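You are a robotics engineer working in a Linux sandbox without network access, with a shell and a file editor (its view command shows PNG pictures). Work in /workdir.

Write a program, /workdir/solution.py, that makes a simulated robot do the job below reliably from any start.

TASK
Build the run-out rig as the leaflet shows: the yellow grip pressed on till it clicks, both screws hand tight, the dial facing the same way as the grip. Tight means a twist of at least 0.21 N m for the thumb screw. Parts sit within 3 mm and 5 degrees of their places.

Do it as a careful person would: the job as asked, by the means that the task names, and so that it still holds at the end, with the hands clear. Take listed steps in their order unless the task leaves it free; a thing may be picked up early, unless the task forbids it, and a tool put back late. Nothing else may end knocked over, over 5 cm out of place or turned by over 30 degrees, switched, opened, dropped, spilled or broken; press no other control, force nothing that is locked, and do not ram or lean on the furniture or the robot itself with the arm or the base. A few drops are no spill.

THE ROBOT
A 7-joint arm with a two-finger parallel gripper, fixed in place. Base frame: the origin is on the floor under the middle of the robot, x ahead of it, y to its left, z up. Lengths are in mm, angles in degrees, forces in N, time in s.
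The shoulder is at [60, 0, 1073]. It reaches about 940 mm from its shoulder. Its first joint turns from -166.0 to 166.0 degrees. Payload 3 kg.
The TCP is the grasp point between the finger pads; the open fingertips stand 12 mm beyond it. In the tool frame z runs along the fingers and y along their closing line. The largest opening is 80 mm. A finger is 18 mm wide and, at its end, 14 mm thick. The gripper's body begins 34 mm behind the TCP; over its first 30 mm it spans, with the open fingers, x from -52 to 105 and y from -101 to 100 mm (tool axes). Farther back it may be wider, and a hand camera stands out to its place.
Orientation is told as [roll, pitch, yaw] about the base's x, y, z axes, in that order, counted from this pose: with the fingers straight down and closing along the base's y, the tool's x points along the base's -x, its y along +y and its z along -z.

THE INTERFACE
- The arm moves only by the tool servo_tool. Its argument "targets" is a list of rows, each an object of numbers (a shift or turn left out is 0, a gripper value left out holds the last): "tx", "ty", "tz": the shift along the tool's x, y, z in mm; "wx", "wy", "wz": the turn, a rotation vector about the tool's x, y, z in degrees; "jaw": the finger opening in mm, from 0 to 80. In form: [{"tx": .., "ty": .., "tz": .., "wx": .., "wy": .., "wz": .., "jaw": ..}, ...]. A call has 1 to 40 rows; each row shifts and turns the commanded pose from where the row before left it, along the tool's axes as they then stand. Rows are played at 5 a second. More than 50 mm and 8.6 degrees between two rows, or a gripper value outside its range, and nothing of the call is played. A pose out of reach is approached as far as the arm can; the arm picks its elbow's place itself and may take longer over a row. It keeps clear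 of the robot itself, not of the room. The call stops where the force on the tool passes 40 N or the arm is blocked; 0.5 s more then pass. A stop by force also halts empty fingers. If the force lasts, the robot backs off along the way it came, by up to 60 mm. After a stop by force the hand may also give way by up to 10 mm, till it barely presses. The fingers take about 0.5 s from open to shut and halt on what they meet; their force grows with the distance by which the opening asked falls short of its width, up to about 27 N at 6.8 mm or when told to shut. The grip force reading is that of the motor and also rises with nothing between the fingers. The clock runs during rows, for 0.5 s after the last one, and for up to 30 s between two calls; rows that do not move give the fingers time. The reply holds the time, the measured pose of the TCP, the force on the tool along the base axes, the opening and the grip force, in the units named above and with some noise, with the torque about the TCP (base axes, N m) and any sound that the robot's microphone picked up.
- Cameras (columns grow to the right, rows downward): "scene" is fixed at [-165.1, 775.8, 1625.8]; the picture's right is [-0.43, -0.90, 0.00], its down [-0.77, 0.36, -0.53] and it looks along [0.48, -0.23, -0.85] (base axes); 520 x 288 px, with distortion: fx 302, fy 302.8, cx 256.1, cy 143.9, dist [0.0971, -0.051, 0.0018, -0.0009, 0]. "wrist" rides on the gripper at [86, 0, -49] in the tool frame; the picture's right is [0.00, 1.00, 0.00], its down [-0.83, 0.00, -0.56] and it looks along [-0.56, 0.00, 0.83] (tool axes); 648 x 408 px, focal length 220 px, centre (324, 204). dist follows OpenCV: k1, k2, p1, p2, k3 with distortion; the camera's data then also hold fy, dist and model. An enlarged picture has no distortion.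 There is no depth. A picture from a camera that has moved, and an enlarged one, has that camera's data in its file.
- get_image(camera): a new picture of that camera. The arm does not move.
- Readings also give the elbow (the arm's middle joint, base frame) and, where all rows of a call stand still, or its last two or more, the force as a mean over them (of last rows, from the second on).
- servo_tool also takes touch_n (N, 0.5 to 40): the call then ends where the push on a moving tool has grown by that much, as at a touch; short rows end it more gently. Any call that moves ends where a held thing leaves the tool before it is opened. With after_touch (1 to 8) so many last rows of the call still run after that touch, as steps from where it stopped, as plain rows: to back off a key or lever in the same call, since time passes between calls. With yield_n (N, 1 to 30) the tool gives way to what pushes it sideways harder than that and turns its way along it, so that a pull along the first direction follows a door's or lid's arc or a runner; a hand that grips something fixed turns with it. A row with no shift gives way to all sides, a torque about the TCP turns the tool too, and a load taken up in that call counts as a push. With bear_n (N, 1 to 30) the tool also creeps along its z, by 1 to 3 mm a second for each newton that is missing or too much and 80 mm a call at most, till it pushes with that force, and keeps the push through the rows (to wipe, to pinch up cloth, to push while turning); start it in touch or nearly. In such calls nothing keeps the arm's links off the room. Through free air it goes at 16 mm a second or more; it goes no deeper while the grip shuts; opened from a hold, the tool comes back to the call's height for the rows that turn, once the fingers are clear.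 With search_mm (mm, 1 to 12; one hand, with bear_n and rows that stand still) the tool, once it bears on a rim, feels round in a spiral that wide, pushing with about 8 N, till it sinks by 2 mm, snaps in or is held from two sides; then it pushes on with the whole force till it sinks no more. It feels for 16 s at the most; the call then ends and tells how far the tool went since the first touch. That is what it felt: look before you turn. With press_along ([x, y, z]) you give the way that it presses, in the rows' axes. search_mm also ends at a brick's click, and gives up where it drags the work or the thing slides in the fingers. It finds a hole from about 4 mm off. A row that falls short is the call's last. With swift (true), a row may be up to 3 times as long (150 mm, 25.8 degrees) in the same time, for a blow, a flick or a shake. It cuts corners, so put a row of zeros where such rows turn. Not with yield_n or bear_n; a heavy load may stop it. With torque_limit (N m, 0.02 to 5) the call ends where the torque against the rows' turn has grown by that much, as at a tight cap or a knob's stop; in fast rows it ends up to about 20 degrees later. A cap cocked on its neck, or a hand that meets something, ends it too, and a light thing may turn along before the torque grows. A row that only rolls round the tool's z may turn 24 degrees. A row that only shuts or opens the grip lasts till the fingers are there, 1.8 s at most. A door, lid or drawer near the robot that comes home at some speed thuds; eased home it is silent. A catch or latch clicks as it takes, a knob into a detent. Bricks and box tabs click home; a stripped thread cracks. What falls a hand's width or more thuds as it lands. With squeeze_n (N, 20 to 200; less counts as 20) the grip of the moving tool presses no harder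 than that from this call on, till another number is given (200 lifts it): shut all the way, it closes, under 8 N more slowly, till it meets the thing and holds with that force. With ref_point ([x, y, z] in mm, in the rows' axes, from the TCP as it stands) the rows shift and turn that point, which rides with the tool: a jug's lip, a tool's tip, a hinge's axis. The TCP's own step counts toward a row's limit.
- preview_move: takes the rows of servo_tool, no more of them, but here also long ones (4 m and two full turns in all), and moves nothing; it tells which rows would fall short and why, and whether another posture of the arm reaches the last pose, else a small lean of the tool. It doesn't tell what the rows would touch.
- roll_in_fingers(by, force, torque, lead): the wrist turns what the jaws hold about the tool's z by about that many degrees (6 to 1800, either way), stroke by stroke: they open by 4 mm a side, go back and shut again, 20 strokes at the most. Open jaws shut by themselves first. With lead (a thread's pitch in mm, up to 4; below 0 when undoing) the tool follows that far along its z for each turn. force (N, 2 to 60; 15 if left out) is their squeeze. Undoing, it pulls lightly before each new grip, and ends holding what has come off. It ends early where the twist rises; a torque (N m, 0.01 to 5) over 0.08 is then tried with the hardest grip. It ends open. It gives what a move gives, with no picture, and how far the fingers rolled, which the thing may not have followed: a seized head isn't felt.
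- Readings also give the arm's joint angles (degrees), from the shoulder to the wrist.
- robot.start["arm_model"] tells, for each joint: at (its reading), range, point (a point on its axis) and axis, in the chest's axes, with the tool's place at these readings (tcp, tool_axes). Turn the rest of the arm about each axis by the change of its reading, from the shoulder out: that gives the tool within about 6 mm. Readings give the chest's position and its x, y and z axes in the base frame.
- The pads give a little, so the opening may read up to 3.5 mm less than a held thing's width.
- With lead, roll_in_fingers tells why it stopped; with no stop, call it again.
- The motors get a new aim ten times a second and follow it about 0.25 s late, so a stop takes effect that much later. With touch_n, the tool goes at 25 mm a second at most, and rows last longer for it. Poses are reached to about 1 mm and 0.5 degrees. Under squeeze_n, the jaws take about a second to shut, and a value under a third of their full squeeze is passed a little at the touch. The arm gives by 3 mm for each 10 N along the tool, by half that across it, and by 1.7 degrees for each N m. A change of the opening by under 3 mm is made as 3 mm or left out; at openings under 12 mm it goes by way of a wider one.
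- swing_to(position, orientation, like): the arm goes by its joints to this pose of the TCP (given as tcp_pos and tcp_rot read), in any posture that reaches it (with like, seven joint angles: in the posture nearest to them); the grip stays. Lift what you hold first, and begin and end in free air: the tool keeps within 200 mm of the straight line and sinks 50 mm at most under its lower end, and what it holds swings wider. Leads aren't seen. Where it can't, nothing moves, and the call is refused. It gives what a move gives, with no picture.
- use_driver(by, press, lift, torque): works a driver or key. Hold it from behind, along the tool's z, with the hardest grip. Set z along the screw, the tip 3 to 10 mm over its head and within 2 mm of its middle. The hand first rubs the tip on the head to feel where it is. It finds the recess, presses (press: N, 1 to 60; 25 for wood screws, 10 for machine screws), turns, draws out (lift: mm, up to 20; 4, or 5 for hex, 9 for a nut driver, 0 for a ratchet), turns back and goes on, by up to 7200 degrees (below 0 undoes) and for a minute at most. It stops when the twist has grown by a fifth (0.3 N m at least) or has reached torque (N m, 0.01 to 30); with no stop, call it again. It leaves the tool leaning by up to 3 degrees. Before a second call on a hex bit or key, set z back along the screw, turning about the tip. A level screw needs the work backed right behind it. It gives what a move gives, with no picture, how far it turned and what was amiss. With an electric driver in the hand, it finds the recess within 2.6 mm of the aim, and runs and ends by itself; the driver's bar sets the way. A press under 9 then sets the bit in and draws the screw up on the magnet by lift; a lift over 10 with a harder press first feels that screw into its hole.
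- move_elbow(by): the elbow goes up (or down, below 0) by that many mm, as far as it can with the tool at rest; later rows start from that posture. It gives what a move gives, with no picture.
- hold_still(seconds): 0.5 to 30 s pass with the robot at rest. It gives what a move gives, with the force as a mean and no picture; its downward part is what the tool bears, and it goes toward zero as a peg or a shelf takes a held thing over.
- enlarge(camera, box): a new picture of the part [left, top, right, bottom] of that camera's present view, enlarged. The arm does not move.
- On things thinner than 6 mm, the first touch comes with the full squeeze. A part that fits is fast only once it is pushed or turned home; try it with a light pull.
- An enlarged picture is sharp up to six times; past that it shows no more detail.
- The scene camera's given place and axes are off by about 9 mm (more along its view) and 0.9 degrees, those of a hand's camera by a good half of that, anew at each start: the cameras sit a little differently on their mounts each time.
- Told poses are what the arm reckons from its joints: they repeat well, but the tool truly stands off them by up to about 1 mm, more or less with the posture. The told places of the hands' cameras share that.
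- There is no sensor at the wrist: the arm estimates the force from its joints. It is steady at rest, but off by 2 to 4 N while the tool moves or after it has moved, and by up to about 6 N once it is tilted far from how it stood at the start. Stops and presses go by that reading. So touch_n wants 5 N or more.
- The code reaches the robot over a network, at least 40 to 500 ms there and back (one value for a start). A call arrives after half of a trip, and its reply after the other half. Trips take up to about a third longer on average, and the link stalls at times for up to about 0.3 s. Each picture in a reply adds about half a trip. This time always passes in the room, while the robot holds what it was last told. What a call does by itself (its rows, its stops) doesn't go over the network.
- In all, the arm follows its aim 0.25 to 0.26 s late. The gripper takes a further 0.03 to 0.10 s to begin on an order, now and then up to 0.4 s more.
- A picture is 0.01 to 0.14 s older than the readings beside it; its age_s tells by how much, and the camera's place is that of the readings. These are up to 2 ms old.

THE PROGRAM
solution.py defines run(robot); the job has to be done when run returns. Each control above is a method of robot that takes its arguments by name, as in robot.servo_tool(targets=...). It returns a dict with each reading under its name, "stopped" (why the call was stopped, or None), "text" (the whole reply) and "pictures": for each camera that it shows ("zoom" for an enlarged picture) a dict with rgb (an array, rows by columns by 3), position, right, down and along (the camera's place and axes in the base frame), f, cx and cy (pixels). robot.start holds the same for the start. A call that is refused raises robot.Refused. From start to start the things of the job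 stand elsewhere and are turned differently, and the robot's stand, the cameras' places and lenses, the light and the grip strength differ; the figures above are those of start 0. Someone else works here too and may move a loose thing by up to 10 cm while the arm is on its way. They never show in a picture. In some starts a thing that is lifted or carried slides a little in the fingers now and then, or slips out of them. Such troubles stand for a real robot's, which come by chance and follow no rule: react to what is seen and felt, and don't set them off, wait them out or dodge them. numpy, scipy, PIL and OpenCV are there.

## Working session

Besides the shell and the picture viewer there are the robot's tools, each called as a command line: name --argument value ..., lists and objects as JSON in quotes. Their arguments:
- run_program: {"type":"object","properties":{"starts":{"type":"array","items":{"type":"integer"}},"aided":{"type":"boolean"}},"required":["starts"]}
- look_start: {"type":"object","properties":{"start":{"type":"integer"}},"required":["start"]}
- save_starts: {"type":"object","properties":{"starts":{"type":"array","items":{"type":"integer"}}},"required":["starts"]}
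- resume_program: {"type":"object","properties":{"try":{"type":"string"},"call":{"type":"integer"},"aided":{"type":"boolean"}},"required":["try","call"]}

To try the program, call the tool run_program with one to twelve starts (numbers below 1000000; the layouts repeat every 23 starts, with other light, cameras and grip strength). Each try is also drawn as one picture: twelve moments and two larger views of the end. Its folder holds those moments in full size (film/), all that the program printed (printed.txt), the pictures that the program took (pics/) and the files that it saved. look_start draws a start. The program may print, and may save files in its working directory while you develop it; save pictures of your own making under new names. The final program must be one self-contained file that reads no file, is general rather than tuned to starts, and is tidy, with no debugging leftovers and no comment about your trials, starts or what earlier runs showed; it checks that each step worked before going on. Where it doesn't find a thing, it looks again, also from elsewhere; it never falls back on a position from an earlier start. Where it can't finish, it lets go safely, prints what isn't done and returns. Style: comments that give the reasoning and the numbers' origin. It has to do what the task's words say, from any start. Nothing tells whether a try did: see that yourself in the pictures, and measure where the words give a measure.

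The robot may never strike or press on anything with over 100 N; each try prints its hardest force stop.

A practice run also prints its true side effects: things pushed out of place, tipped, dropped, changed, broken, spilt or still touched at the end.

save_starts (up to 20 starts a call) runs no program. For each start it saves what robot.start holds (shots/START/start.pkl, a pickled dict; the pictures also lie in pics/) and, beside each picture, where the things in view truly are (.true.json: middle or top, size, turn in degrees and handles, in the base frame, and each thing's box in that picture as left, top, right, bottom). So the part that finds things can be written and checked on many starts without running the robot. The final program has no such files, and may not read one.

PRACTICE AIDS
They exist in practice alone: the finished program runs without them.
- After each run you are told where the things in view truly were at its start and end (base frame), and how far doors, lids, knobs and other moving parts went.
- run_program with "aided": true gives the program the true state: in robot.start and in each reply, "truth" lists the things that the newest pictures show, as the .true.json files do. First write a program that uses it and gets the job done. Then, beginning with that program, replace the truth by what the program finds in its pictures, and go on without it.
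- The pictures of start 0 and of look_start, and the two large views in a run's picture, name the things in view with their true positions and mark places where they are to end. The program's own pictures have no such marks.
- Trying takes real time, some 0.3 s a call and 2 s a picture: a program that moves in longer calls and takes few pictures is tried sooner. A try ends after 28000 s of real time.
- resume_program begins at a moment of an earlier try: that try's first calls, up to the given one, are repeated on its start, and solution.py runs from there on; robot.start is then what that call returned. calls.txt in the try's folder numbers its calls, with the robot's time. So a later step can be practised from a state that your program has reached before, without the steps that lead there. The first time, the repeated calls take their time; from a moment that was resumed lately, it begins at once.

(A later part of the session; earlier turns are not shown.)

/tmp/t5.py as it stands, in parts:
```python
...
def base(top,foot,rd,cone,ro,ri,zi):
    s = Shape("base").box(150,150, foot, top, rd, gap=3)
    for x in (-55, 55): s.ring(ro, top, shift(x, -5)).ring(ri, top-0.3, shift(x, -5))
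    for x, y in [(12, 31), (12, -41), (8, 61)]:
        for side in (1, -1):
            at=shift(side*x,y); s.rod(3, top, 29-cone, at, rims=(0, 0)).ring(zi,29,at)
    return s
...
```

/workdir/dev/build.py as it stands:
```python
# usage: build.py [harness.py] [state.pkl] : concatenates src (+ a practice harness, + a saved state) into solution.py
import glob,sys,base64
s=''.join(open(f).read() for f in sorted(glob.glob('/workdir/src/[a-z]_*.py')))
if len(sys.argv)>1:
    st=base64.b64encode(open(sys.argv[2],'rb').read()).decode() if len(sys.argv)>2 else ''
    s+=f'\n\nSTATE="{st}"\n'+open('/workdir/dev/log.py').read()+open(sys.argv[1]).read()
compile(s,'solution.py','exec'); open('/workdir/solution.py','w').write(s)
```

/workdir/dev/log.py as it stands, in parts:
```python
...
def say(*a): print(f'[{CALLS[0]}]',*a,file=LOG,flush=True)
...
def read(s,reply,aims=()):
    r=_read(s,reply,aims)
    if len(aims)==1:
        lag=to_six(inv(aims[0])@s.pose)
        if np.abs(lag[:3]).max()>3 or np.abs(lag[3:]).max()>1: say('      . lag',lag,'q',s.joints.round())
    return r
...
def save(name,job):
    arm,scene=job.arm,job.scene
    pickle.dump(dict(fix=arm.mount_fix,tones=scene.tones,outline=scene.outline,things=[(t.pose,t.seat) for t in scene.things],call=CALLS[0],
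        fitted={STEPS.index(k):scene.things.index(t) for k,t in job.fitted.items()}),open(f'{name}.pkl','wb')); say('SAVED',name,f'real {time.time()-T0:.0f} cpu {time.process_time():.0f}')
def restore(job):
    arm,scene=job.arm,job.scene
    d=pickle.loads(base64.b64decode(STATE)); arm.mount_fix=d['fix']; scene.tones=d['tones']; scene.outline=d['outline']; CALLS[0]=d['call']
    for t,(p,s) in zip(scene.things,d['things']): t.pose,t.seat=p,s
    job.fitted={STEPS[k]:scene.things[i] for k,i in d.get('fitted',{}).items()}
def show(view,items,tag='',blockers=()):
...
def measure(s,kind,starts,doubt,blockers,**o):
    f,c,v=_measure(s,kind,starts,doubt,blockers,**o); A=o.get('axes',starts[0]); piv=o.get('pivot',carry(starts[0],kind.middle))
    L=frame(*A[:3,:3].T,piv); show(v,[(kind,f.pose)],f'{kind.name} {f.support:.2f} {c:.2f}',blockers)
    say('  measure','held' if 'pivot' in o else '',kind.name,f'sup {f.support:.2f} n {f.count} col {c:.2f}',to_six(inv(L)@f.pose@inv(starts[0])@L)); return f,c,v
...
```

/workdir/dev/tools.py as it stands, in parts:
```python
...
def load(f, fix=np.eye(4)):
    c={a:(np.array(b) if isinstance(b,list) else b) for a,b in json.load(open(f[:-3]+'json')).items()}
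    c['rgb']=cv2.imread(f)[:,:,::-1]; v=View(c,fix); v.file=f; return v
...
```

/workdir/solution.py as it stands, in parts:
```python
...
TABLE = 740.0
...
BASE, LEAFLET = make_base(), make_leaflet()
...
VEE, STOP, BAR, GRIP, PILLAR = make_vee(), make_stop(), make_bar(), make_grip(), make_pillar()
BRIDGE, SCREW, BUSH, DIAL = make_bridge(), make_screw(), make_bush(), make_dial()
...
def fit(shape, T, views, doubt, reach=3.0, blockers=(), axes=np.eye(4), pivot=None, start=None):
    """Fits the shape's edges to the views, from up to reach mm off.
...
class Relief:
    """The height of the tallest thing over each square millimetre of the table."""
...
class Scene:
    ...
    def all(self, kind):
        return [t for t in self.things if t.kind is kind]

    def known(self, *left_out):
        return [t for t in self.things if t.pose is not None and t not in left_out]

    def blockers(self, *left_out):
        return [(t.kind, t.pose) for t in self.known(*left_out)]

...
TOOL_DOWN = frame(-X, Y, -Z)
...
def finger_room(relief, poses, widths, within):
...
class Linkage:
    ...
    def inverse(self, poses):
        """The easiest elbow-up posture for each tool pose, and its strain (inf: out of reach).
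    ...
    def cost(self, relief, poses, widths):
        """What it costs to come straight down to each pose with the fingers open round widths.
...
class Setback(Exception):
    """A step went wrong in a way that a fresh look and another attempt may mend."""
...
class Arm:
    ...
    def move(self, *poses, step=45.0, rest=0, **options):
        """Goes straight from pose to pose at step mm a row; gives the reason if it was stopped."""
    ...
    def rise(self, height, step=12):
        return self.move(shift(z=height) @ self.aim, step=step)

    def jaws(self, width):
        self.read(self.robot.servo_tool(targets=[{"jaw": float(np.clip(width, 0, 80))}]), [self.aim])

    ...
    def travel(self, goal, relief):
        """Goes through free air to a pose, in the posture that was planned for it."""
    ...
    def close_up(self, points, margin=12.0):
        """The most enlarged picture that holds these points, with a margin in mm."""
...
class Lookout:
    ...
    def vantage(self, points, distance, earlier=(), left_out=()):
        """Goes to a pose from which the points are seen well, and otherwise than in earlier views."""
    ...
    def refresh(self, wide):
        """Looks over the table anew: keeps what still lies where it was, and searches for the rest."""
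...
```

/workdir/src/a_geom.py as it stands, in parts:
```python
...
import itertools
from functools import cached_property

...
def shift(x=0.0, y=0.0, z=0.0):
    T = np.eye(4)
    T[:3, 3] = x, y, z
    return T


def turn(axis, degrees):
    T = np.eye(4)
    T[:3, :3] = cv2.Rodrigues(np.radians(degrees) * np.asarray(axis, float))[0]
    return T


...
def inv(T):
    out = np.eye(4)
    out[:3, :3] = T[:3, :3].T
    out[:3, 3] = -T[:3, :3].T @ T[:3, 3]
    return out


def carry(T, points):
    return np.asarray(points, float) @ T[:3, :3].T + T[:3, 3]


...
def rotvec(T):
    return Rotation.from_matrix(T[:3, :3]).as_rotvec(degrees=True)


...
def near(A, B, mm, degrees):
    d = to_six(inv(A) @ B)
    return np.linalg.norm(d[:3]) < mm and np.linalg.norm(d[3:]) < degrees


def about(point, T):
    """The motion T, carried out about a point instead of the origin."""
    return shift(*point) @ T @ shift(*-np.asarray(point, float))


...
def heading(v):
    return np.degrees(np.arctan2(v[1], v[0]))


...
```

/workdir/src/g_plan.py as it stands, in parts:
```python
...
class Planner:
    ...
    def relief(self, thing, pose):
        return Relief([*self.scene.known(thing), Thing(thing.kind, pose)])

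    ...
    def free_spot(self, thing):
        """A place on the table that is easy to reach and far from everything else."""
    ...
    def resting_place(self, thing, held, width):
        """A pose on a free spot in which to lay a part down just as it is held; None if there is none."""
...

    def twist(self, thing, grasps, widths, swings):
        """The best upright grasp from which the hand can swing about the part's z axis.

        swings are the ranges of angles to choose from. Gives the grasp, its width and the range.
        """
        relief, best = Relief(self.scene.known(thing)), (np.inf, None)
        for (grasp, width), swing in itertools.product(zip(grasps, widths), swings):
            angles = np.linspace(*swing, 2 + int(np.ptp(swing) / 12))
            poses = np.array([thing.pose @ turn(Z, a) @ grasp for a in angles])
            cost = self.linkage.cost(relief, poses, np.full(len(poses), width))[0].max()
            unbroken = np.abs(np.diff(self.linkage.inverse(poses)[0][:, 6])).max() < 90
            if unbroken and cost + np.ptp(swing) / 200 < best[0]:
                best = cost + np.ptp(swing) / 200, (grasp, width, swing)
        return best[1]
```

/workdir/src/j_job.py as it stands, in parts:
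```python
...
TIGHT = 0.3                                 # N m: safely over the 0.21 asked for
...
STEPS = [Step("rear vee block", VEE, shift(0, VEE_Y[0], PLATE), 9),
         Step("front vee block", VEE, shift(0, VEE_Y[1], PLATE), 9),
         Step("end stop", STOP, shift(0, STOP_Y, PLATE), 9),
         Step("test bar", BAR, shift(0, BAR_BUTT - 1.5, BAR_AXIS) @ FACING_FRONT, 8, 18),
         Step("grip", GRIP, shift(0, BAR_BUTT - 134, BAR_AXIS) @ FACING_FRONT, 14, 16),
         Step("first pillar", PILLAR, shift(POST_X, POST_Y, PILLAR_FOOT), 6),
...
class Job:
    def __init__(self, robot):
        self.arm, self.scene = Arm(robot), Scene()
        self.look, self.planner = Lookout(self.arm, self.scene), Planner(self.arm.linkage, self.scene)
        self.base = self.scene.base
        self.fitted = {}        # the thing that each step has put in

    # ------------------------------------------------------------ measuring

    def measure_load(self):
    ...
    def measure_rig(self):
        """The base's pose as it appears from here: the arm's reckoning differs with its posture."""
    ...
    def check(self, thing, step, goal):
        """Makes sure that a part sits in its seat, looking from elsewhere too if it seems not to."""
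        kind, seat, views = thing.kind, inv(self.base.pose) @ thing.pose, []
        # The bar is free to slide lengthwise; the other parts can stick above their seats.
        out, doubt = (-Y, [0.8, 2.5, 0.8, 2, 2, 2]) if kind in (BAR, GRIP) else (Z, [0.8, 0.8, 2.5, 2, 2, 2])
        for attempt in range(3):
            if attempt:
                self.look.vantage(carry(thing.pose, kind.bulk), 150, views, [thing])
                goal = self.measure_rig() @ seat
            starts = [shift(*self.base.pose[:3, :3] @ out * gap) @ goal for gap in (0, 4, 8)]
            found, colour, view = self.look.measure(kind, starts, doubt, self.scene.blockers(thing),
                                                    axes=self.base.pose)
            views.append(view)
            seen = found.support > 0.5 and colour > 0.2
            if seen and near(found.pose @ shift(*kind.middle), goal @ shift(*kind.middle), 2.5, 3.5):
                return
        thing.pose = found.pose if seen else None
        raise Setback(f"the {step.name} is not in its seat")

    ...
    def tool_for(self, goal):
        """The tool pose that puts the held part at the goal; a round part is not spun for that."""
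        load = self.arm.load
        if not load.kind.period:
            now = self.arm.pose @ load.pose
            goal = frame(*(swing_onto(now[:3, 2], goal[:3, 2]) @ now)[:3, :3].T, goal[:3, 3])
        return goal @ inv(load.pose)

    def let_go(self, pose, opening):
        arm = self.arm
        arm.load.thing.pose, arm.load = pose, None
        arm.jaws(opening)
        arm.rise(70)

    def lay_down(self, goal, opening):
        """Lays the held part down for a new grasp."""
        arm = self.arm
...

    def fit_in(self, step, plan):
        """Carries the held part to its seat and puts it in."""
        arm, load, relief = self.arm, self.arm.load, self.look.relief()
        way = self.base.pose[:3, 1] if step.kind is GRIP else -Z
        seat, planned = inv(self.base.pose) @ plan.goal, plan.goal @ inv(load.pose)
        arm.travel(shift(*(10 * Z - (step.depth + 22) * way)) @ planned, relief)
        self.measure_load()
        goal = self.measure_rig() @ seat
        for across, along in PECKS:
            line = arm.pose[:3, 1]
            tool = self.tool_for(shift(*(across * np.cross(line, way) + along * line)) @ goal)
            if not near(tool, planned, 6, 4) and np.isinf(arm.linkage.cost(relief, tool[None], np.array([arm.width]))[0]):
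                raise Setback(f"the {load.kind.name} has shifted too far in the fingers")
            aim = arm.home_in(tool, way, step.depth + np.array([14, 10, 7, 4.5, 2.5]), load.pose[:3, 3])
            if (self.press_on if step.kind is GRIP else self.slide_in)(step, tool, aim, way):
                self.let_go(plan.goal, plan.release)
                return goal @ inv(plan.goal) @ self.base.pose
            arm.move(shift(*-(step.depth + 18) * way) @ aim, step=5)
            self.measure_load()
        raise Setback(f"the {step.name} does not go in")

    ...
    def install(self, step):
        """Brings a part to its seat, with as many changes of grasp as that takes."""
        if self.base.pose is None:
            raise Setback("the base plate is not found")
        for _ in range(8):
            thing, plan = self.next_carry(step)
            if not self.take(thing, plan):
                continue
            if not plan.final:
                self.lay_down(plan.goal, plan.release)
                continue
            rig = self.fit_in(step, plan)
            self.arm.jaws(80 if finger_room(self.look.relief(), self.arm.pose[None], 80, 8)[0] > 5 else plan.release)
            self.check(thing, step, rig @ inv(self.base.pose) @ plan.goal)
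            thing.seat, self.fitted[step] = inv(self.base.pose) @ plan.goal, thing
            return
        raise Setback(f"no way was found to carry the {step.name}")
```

View /workdir/pics/m.png

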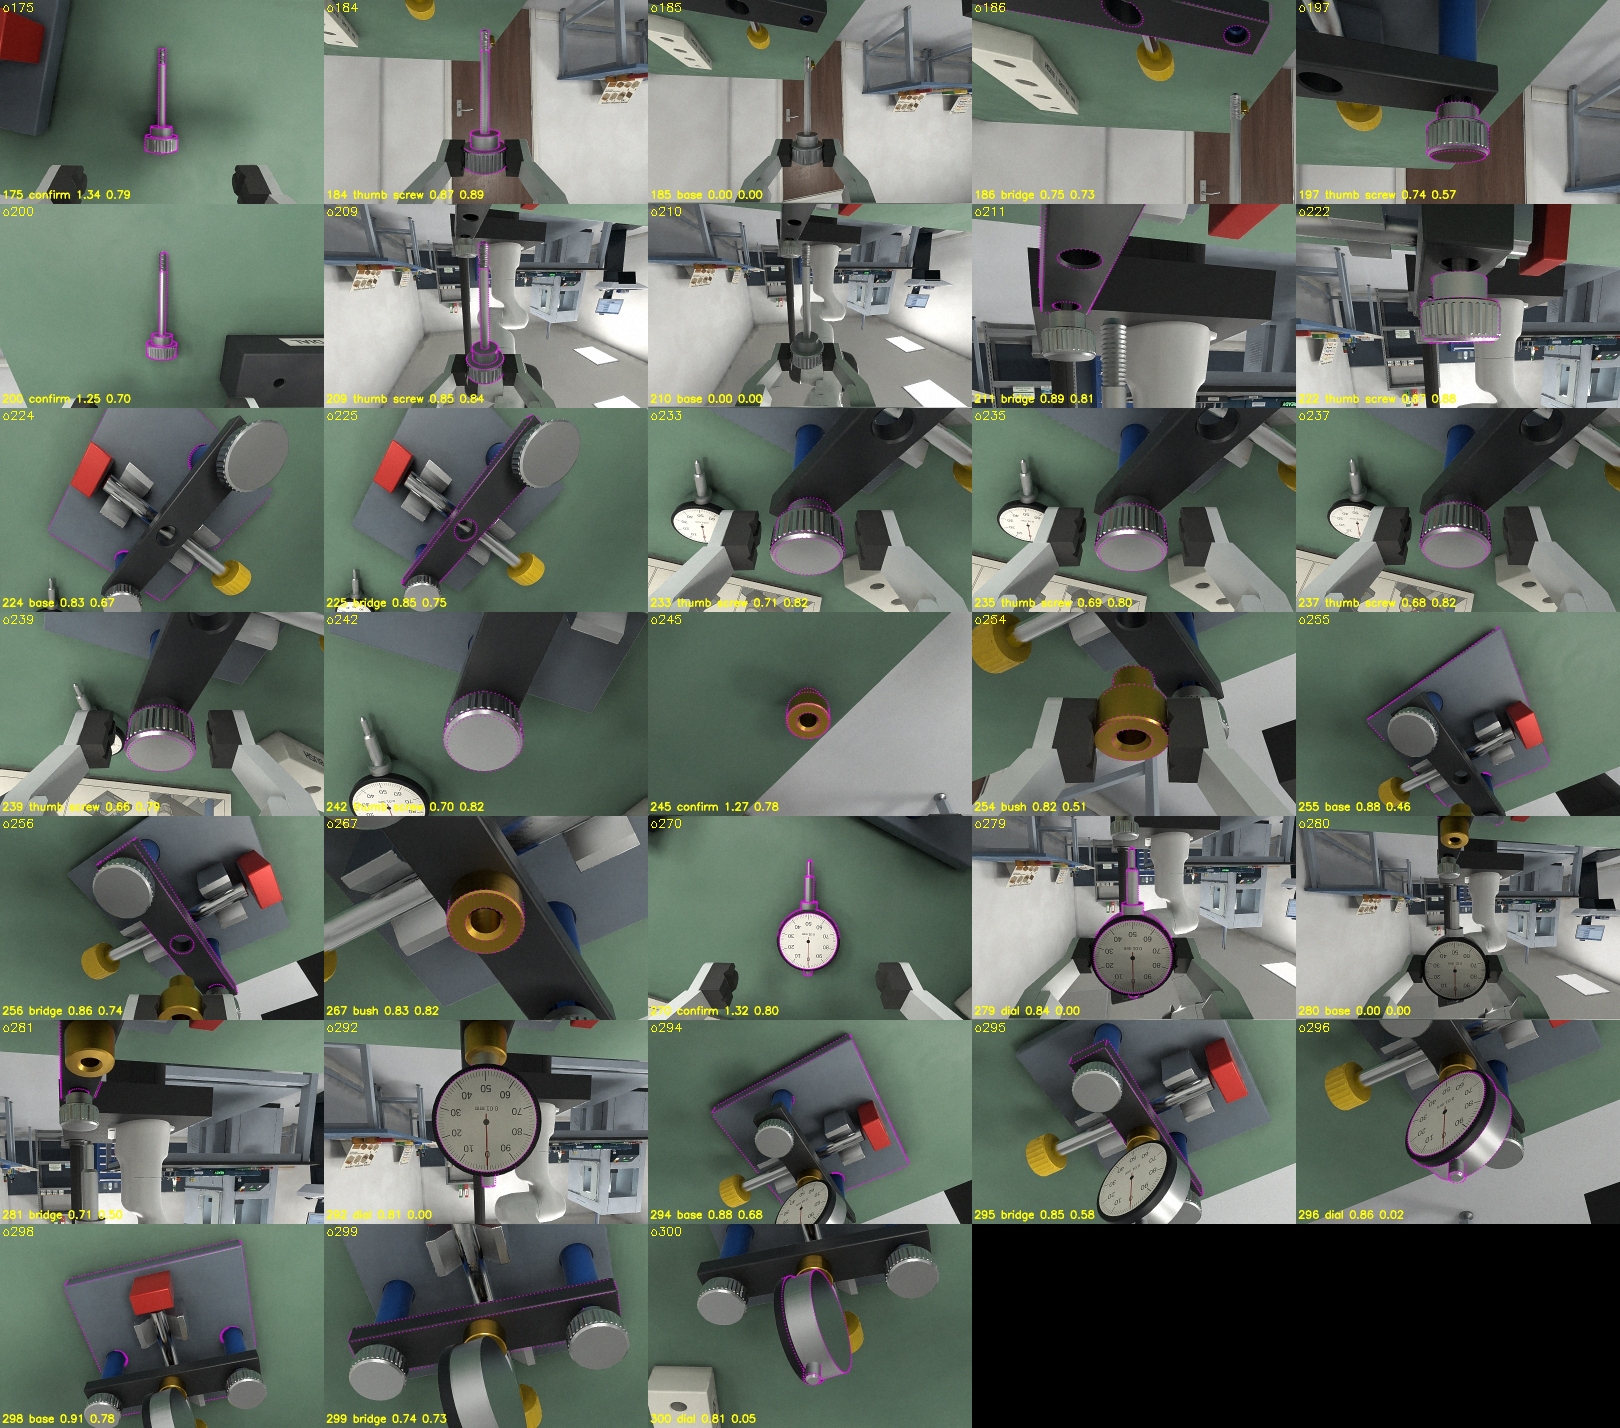

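```bash
cd /workdir
python3 - <<'EOF'
s=open('src/j_job.py').read()
s=s.replace("seen = found.support > 0.5 and colour > 0.2","seen = found.support > (0.5 if colour > 0.3 else 0.68)")
a=s.index("            rig = self.fit_in(step, plan)")
s=s[:a]+'''            seat = inv(self.base.pose) @ plan.goal
            goal = self.fit_in(step, plan, seat)
            if step.kind is not GRIP:       # its click is its proof; it then moves with the bar
                self.check(thing, step, goal)
            thing.seat, self.fitted[step] = seat, thing
            return
        raise Setback(f"no way was found to carry the {step.name}")

    # ------------------------------------------------------------ working on fitted parts

    def go_over(self, thing, grasps, widths, swing):
        """Goes over a fitted part for a grasp that can swing round it; gives the grasp and the base's pose."""
        grasp = self.planner.twist(thing, grasps, widths, swing)
        if grasp is None:
            raise Setback(f"no grasp reaches the {thing.kind.name}")
        self.arm.jaws(80)
        self.arm.travel(shift(z=65) @ thing.pose @ grasp, self.look.relief())
        return grasp, self.measure_rig()

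    def recheck(self, step, rig):
        """Checks a part that was fitted earlier; if it has left its seat, its step is due again."""
        thing = self.fitted[step]
        try:
            self.check(thing, step, rig @ thing.seat)
        except Setback:
            thing.seat = None
            del self.fitted[step]
            raise

    def settle_bar(self):
        """Slides the bar by its grip till it lies just clear of the end stop, and checks that stop."""
        arm, grip = self.arm, self.fitted[STEPS[4]]
        grasps, widths, _ = GRIP.grasps
        for _ in range(4):
            grasp, rig = self.go_over(grip, grasps[::5], widths[::5], (0, 0))
            seat, way = rig @ grip.seat, rig[:3, 1]
            found = self.look.measure(GRIP, [shift(*way * d) @ seat for d in (0, -5, 5, -10, -15)],
                                      [0.8, 3, 0.5, 0.5, 0.5, 0.5], self.scene.blockers(grip), axes=rig)[0]
            short = (seat - found.pose)[:3, 3] @ way
            if found.support < 0.5:
                raise Setback("the grip is not seen on the bar")
            if -1 < short < 1.8:
                return self.recheck(STEPS[2], rig)
            self.grip(grip, found.pose @ grasp, 30, 8)
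            arm.move(shift(*way * (short - 0.3)) @ arm.aim, step=1.5, touch_n=6)
            arm.jaws(46)
            arm.rise(65)
        raise Setback("the bar does not come to lie at the end stop")

    def tighten(self, step):
        """Runs a screw down and tightens it, holding its head from above."""
        arm, screw = self.arm, self.fitted[step]
        # At this height the fingertips stay 4 mm over the bridge when the screw is home.
        grasps = [shift(z=85) @ turn(Z, a) @ TOOL_DOWN for a in range(0, 360, 20)]
        grasp, rig = self.go_over(screw, grasps, [28] * len(grasps), (-110, 110))
        found = self.look.measure(SCREW, [rig @ screw.seat @ shift(z=-d) for d in (0, 3, 5)], [0.5, 0.5, 2, 0.5, 0.5, 0.5],
                                  self.scene.blockers(screw))[0]
        self.grip(screw, shift(z=np.clip((found.pose - rig @ screw.seat)[2, 3], -5, 0)) @ rig @ screw.seat @ grasp, 28, 8)
        tight = False
        for _ in range(3):      # the 1 mm thread takes it down 5 mm
            stopped = arm.read(arm.robot.roll_in_fingers(by=900, lead=1, torque=TIGHT))
            tight = "torque asked" in str(stopped)
            if stopped:
                break
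        arm.jaws(44)
        arm.rise(65)
        if not tight:
            raise Setback(f"the {step.name} has not come tight ({stopped})")

    def face_dial(self):
        """Turns the dial in its bush till it faces the way of the grip."""
        arm, dial = self.arm, self.fitted[STEPS[-1]]
        # Across the bezel, 7 mm over its middle, so that the palm clears the dial's cap.
        grasps = [shift(0, -4, 78) @ turn(Z, a) @ TOOL_DOWN for a in (90, -90)]
        for _ in range(6):
            swing = -heading(dial.seat[:3, 0])
            if self.planner.twist(dial, grasps, [56, 56], (0, swing)) is None:
                swing /= 2      # the wrist hasn't the range for all of it at once
            grasp, rig = self.go_over(dial, grasps, [56, 56], (0, swing))
            found = self.look.measure(DIAL, [rig @ dial.seat @ turn(Z, a) for a in (0, -10, 10)],
                                      [0.8, 0.8, 1, 1, 1, 8], self.scene.blockers(dial))[0]
            if found.support < 0.55:
                raise Setback("the dial is not seen in its bush")
            facing = heading((inv(rig) @ found.pose)[:3, 0])
            if abs(facing) < 2:
                return
            swing += (heading(dial.seat[:3, 0]) - facing + 180) % 360 - 180
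            pose = rig @ STEPS[-1].seat @ turn(Z, facing)
            self.grip(dial, pose @ grasp, 56, 8)
            start, axis = arm.aim, pose[:3, 3] + (arm.aim - arm.pose)[:3, 3]
            arm.move(*[about(axis, turn(Z, a)) @ start for a in np.linspace(0, swing, 2 + int(abs(swing) / 7))[1:]])
            dial.seat = STEPS[-1].seat @ turn(Z, facing - rotvec(inv(start) @ arm.pose)[2])
            dial.pose = self.base.pose @ dial.seat
            arm.jaws(72)
            arm.rise(65)
        raise Setback("the dial does not come to face the front")

    def inspect(self):
        """Looks the finished rig over from three sides."""
        views, rig = [], carry(self.base.pose, [(x, y, z) for x in (-75, 75) for y in (-100, 75) for z in (0, 100)])
        for _ in range(3):
            self.look.vantage(rig, 230, views, [self.base, *self.fitted.values()])
            views.append(self.arm.close_up(rig))
        pose = fit(BASE, self.base.pose, views, [1, 1, 0.4, 0.1, 0.1, 0.5], 3, self.scene.blockers(self.base)).pose
        for step, thing in self.fitted.items():
            seat = pose @ thing.seat
            found = fit(step.kind, seat, views, [2, 2, 2, 2, 2, 2], 3, self.scene.blockers(thing))
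            middle = shift(*step.kind.middle)
            if found.count > 40 and not (found.support > 0.4 and near(found.pose @ middle, seat @ middle, 3, 5)):
                print(f"The {step.name} may not be in its seat.")

    # ------------------------------------------------------------ the whole

    def clear_hand(self):
        """Draws the hand up, and lays down whatever it holds."""
        arm = self.arm
        if arm.pose[2, 3] < TABLE + 220:
            arm.rise(60)
        if arm.load:
            goal = self.planner.resting_place(arm.load.thing, arm.load.pose, arm.width)
            if goal is None:    # as it is, then, with its lowest point on the table
                goal = arm.pose @ arm.load.pose
                corners = carry(goal, arm.load.kind.corners)
                goal = shift(*self.planner.free_spot(arm.load.thing) - [*corners.mean(0)[:2], corners[:, 2].min()]) @ goal
            self.lay_down(goal, arm.width + 18)

    def tasks(self):
        """What there is to do, in the leaflet's order, as (name, step or None, action)."""
        tasks = [("finding the parts", None, self.look.take_stock)]
        for step in STEPS:
            tasks.append((f"fitting the {step.name}", step, partial(self.install, step)))
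            if step.kind is GRIP:
                tasks.append(("laying the bar at its stop", None, self.settle_bar))
            if step is STEPS[9]:
                tasks += [(f"tightening the {s.name}", None, partial(self.tighten, s)) for s in STEPS[8:10]]
        return tasks + [("turning the dial to the front", None, self.face_dial), ("the last look", None, self.inspect)]

    def build(self):
        """Works through the tasks, starting afresh after a setback; gives those that are left undone."""
        setbacks = Counter()
        while True:
            left = [task for task in self.tasks() if task[0] not in self.done and task[1] not in self.fitted]
            if not left or setbacks[left[0][0]] >= 6:
                return [name for name, _, _ in left]
            name, step, action = left[0]
            try:
                if self.upset:
                    self.clear_hand()
                    if self.done:
                        self.look.refresh(wide=setbacks[name] > 1)
                self.upset = False
                action()
                if step is None:
                    self.done.add(name)
            except (Setback, self.arm.robot.Refused) as setback:
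                print(f"Setback in {name}: {setback}.")
                setbacks[name] += 1
                self.upset = True


def run(robot):
    job = Job(robot)
    left = job.build()
    try:
        job.clear_hand()
    except (Setback, robot.Refused) as setback:
        print(f"Setback in clearing the hand: {setback}.")
    print("Not done: " + ", ".join(left) + "." if left else "The rig is built.")
'''
s=s.replace('''        self.fitted = {}        # the thing that each step has put in
''','''        self.fitted = {}        # the thing that each step has put in
        self.done = set()       # the other tasks that are finished
        self.upset = False      # whether a setback has left the hand and the table in doubt
''')
s=s.replace('''    def fit_in(self, step, plan):
        """Carries the held part to its seat and puts it in."""''','''    def fit_in(self, step, plan, seat):
        """Carries the held part to its seat and puts it in; gives the seat's pose as it appears there."""''')
s=s.replace('''        seat, planned = inv(self.base.pose) @ plan.goal, plan.goal @ inv(load.pose)
''','''        planned = plan.goal @ inv(load.pose)
''').replace("return goal @ inv(plan.goal) @ self.base.pose","return goal")
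s=s.replace('''        arm.jaws(opening)
        arm.rise(70)
''','''        arm.jaws(opening)
        arm.rise(70)
        if finger_room(self.look.relief(), arm.pose[None], 80, 8)[0] > 10:
            arm.jaws(80)        # out of the camera's way
''')
open('src/j_job.py','w').write(s)
s=open('src/a_geom.py').read()
s=s.replace("from functools import cached_property","from collections import Counter\nfrom functools import cached_property, partial")
open('src/a_geom.py','w').write(s)
s=open('src/g_plan.py').read()
a=s.index('    def twist(')
s=s[:a]+'''    def twist(self, thing, grasps, widths, swing):
        """The best of the grasps from which the hand can swing over a range of angles about the part's z axis."""
        turns = np.array([thing.pose @ turn(Z, a) for a in np.linspace(*swing, 1 + int(np.ceil(np.ptp(swing) / 12)))])
        poses = (turns @ np.array(grasps)[:, None]).reshape(-1, 4, 4)
        costs = self.linkage.cost(Relief(self.scene.known(thing)), poses, np.repeat(widths, len(turns)))[0]
        costs = costs.reshape(len(grasps), -1).max(1)
        q7 = self.linkage.inverse(poses)[0][:, 6].reshape(len(grasps), -1)
        costs[(np.abs(np.diff(q7)) > 90).any(1)] = np.inf       # it would pass the last joint's end
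        return grasps[costs.argmin()] if np.isfinite(costs.min()) else None
'''
open('src/g_plan.py','w').write(s)
s=open('dev/log.py').read()
s=s.replace("fitted={STEPS.index(k)","done=job.done,fitted={STEPS.index(k)").replace("    job.fitted={STEPS[k]","    job.done=d.get('done',set()); job.fitted={STEPS[k]")
s+='''
import traceback
_tasks=Job.tasks; SKIP=[]
def tasks(s):
    def wrap(i,name,act):
        def f():
            say('=====',name); act()
            if name.split()[0]!='fitting': s.done.add(name)
            save(f't{i:02d}',s)
        return f
    return [(n,st,wrap(i,n,a)) for i,(n,st,a) in enumerate(_tasks(s)) if not any(k in n for k in SKIP)]
Job.tasks=tasks
_run=run
'''
open('dev/log.py','w').write(s)
EOF
cat > dev/h1.py <<'EOF'
def run(robot):
    job=Job(robot); restore(job); arm=job.arm
    for k,t in ((0,12),(1,13),(2,6),(3,11),(4,7),(5,9),(6,10),(7,4)): job.fitted[STEPS[k]]=job.scene.things[t]
    screw=job.fitted[STEPS[9]]
    grasps = [shift(z=80) @ turn(Z, a) @ TOOL_DOWN for a in range(0, 360, 20)]
    grasp,rig=job.go_over(screw,grasps,[28]*18,(-110,110)); job.grip(screw,rig@screw.seat@grasp,28,8)
    s0=arm.aim; p0=arm.pose
    for a in (0,1,2,3,4,5,6,8,10,13,16,20,25,30,40,50,60,75):
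        arm.move(s0@turn(Z,a),rest=2); say('twist',a,rotvec(inv(p0)@arm.pose)[2].round(1),arm.reply['torque'],arm.reply.get('heard'))
    arm.jaws(44); arm.rise(65)
    job.settle_bar()
    job.install(STEPS[10]); job.install(STEPS[11]); save('dial',job)
    job.face_dial(); job.inspect(); job.clear_hand()
EOF
python3 dev/build.py dev/h1.py runs/018_start5/tight.pkl; cat > /tmp/t.py <<'EOF'
import os; os.chdir('/tmp')
exec(open('/workdir/solution.py').read())
st=pickle.load(open('/workdir/shots/5/start.pkl','rb'))
class R: start=st; Refused=Exception
job=Job(R); restore(job)
print([(i,t.kind.name,None if t.seat is None else t.seat[:3,3]) for i,t in enumerate(job.scene.things)])
screw=job.fitted[STEPS[9]]
grasps = [shift(z=80) @ turn(Z, a) @ TOOL_DOWN for a in range(0, 360, 20)]
print(job.planner.twist(screw,grasps,[28]*18,(-110,110)))
g,w,_=GRIP.grasps; grip=job.scene.all(GRIP)[0]; G=job.planner.twist(grip,g[::5],w[::5],(0,0)); print(G,(grip.pose@G)[:3,2])
print(job.planner.resting_place(screw,inv(grasps[0]),28))
EOF
OMP_NUM_THREADS=1 python3 /tmp/t.py
```

```text
[(0, 'leaflet', None), (1, 'base', None), (2, 'white block', None), (3, 'black block', None), (4, 'bridge', array([ 0., -5., 67.])), (5, 'dial', None), (6, 'end stop', array([ 0., 61., 20.])), (7, 'grip', array([  0. , -81. ,  46.5])), (8, 'bush', None), (9, 'pillar', array([55., -5., 14.])), (10, 'pillar', array([-55.,  -5.,  14.])), (11, 'test bar', array([ 0. , 51.8, 46.5])), (12, 'vee block', array([ 0., 31., 20.])), (13, 'vee block', array([  0., -41.,  20.])), (14, 'thumb screw', array([-55.,  -5.,  14.])), (15, 'thumb screw', array([55., -5., 14.]))]
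[[ 0.5  0.9  0.   0. ]
 [ 0.9 -0.5  0.   0. ]
 [ 0.   0.  -1.  80. ]
 [ 0.   0.   0.   1. ]]
Traceback (most recent call last):
  File "/tmp/t.py", line 10, in <module>
    g,w,_=GRIP.grasps; grip=job.scene.all(GRIP)[0]; G=job.planner.twist(grip,g[::5],w[::5],(0,0)); print(G,(grip.pose@G)[:3,2])
                                                                                                            ~~~~~~~~~^~
ValueError: matmul: Input operand 1 does not have enough dimensions (has 0, gufunc core with signature (n?,k),(k,m?)->(n?,m?) requires 1)
```

```bash
cd /workdir; ls; wc -l src/*.py dev/*.py; ls runs | tail -20
```

```text
dev
pics
runs
shots
solution.py
src
start0
   104 src/a_geom.py
   146 src/b_shape.py
   162 src/c_parts.py
   188 src/d_view.py
   204 src/e_scene.py
   129 src/f_reach.py
   127 src/g_plan.py
   149 src/h_arm.py
   145 src/i_find.py
   423 src/j_job.py
     7 dev/build.py
    23 dev/det.py
    13 dev/h1.py
    47 dev/lib0.py
    91 dev/log.py
    19 dev/mont.py
    20 dev/plan.py
    43 dev/tools.py
  2040 total
010_start4
010_start5
010_start6
010_start7
010_start8
011_start10
011_start11
011_start12
011_start13
011_start14
011_start15
011_start16
011_start17
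012_start5
013_start5
014_start5
015_start5
016_start5
017_start5
018_start5
```

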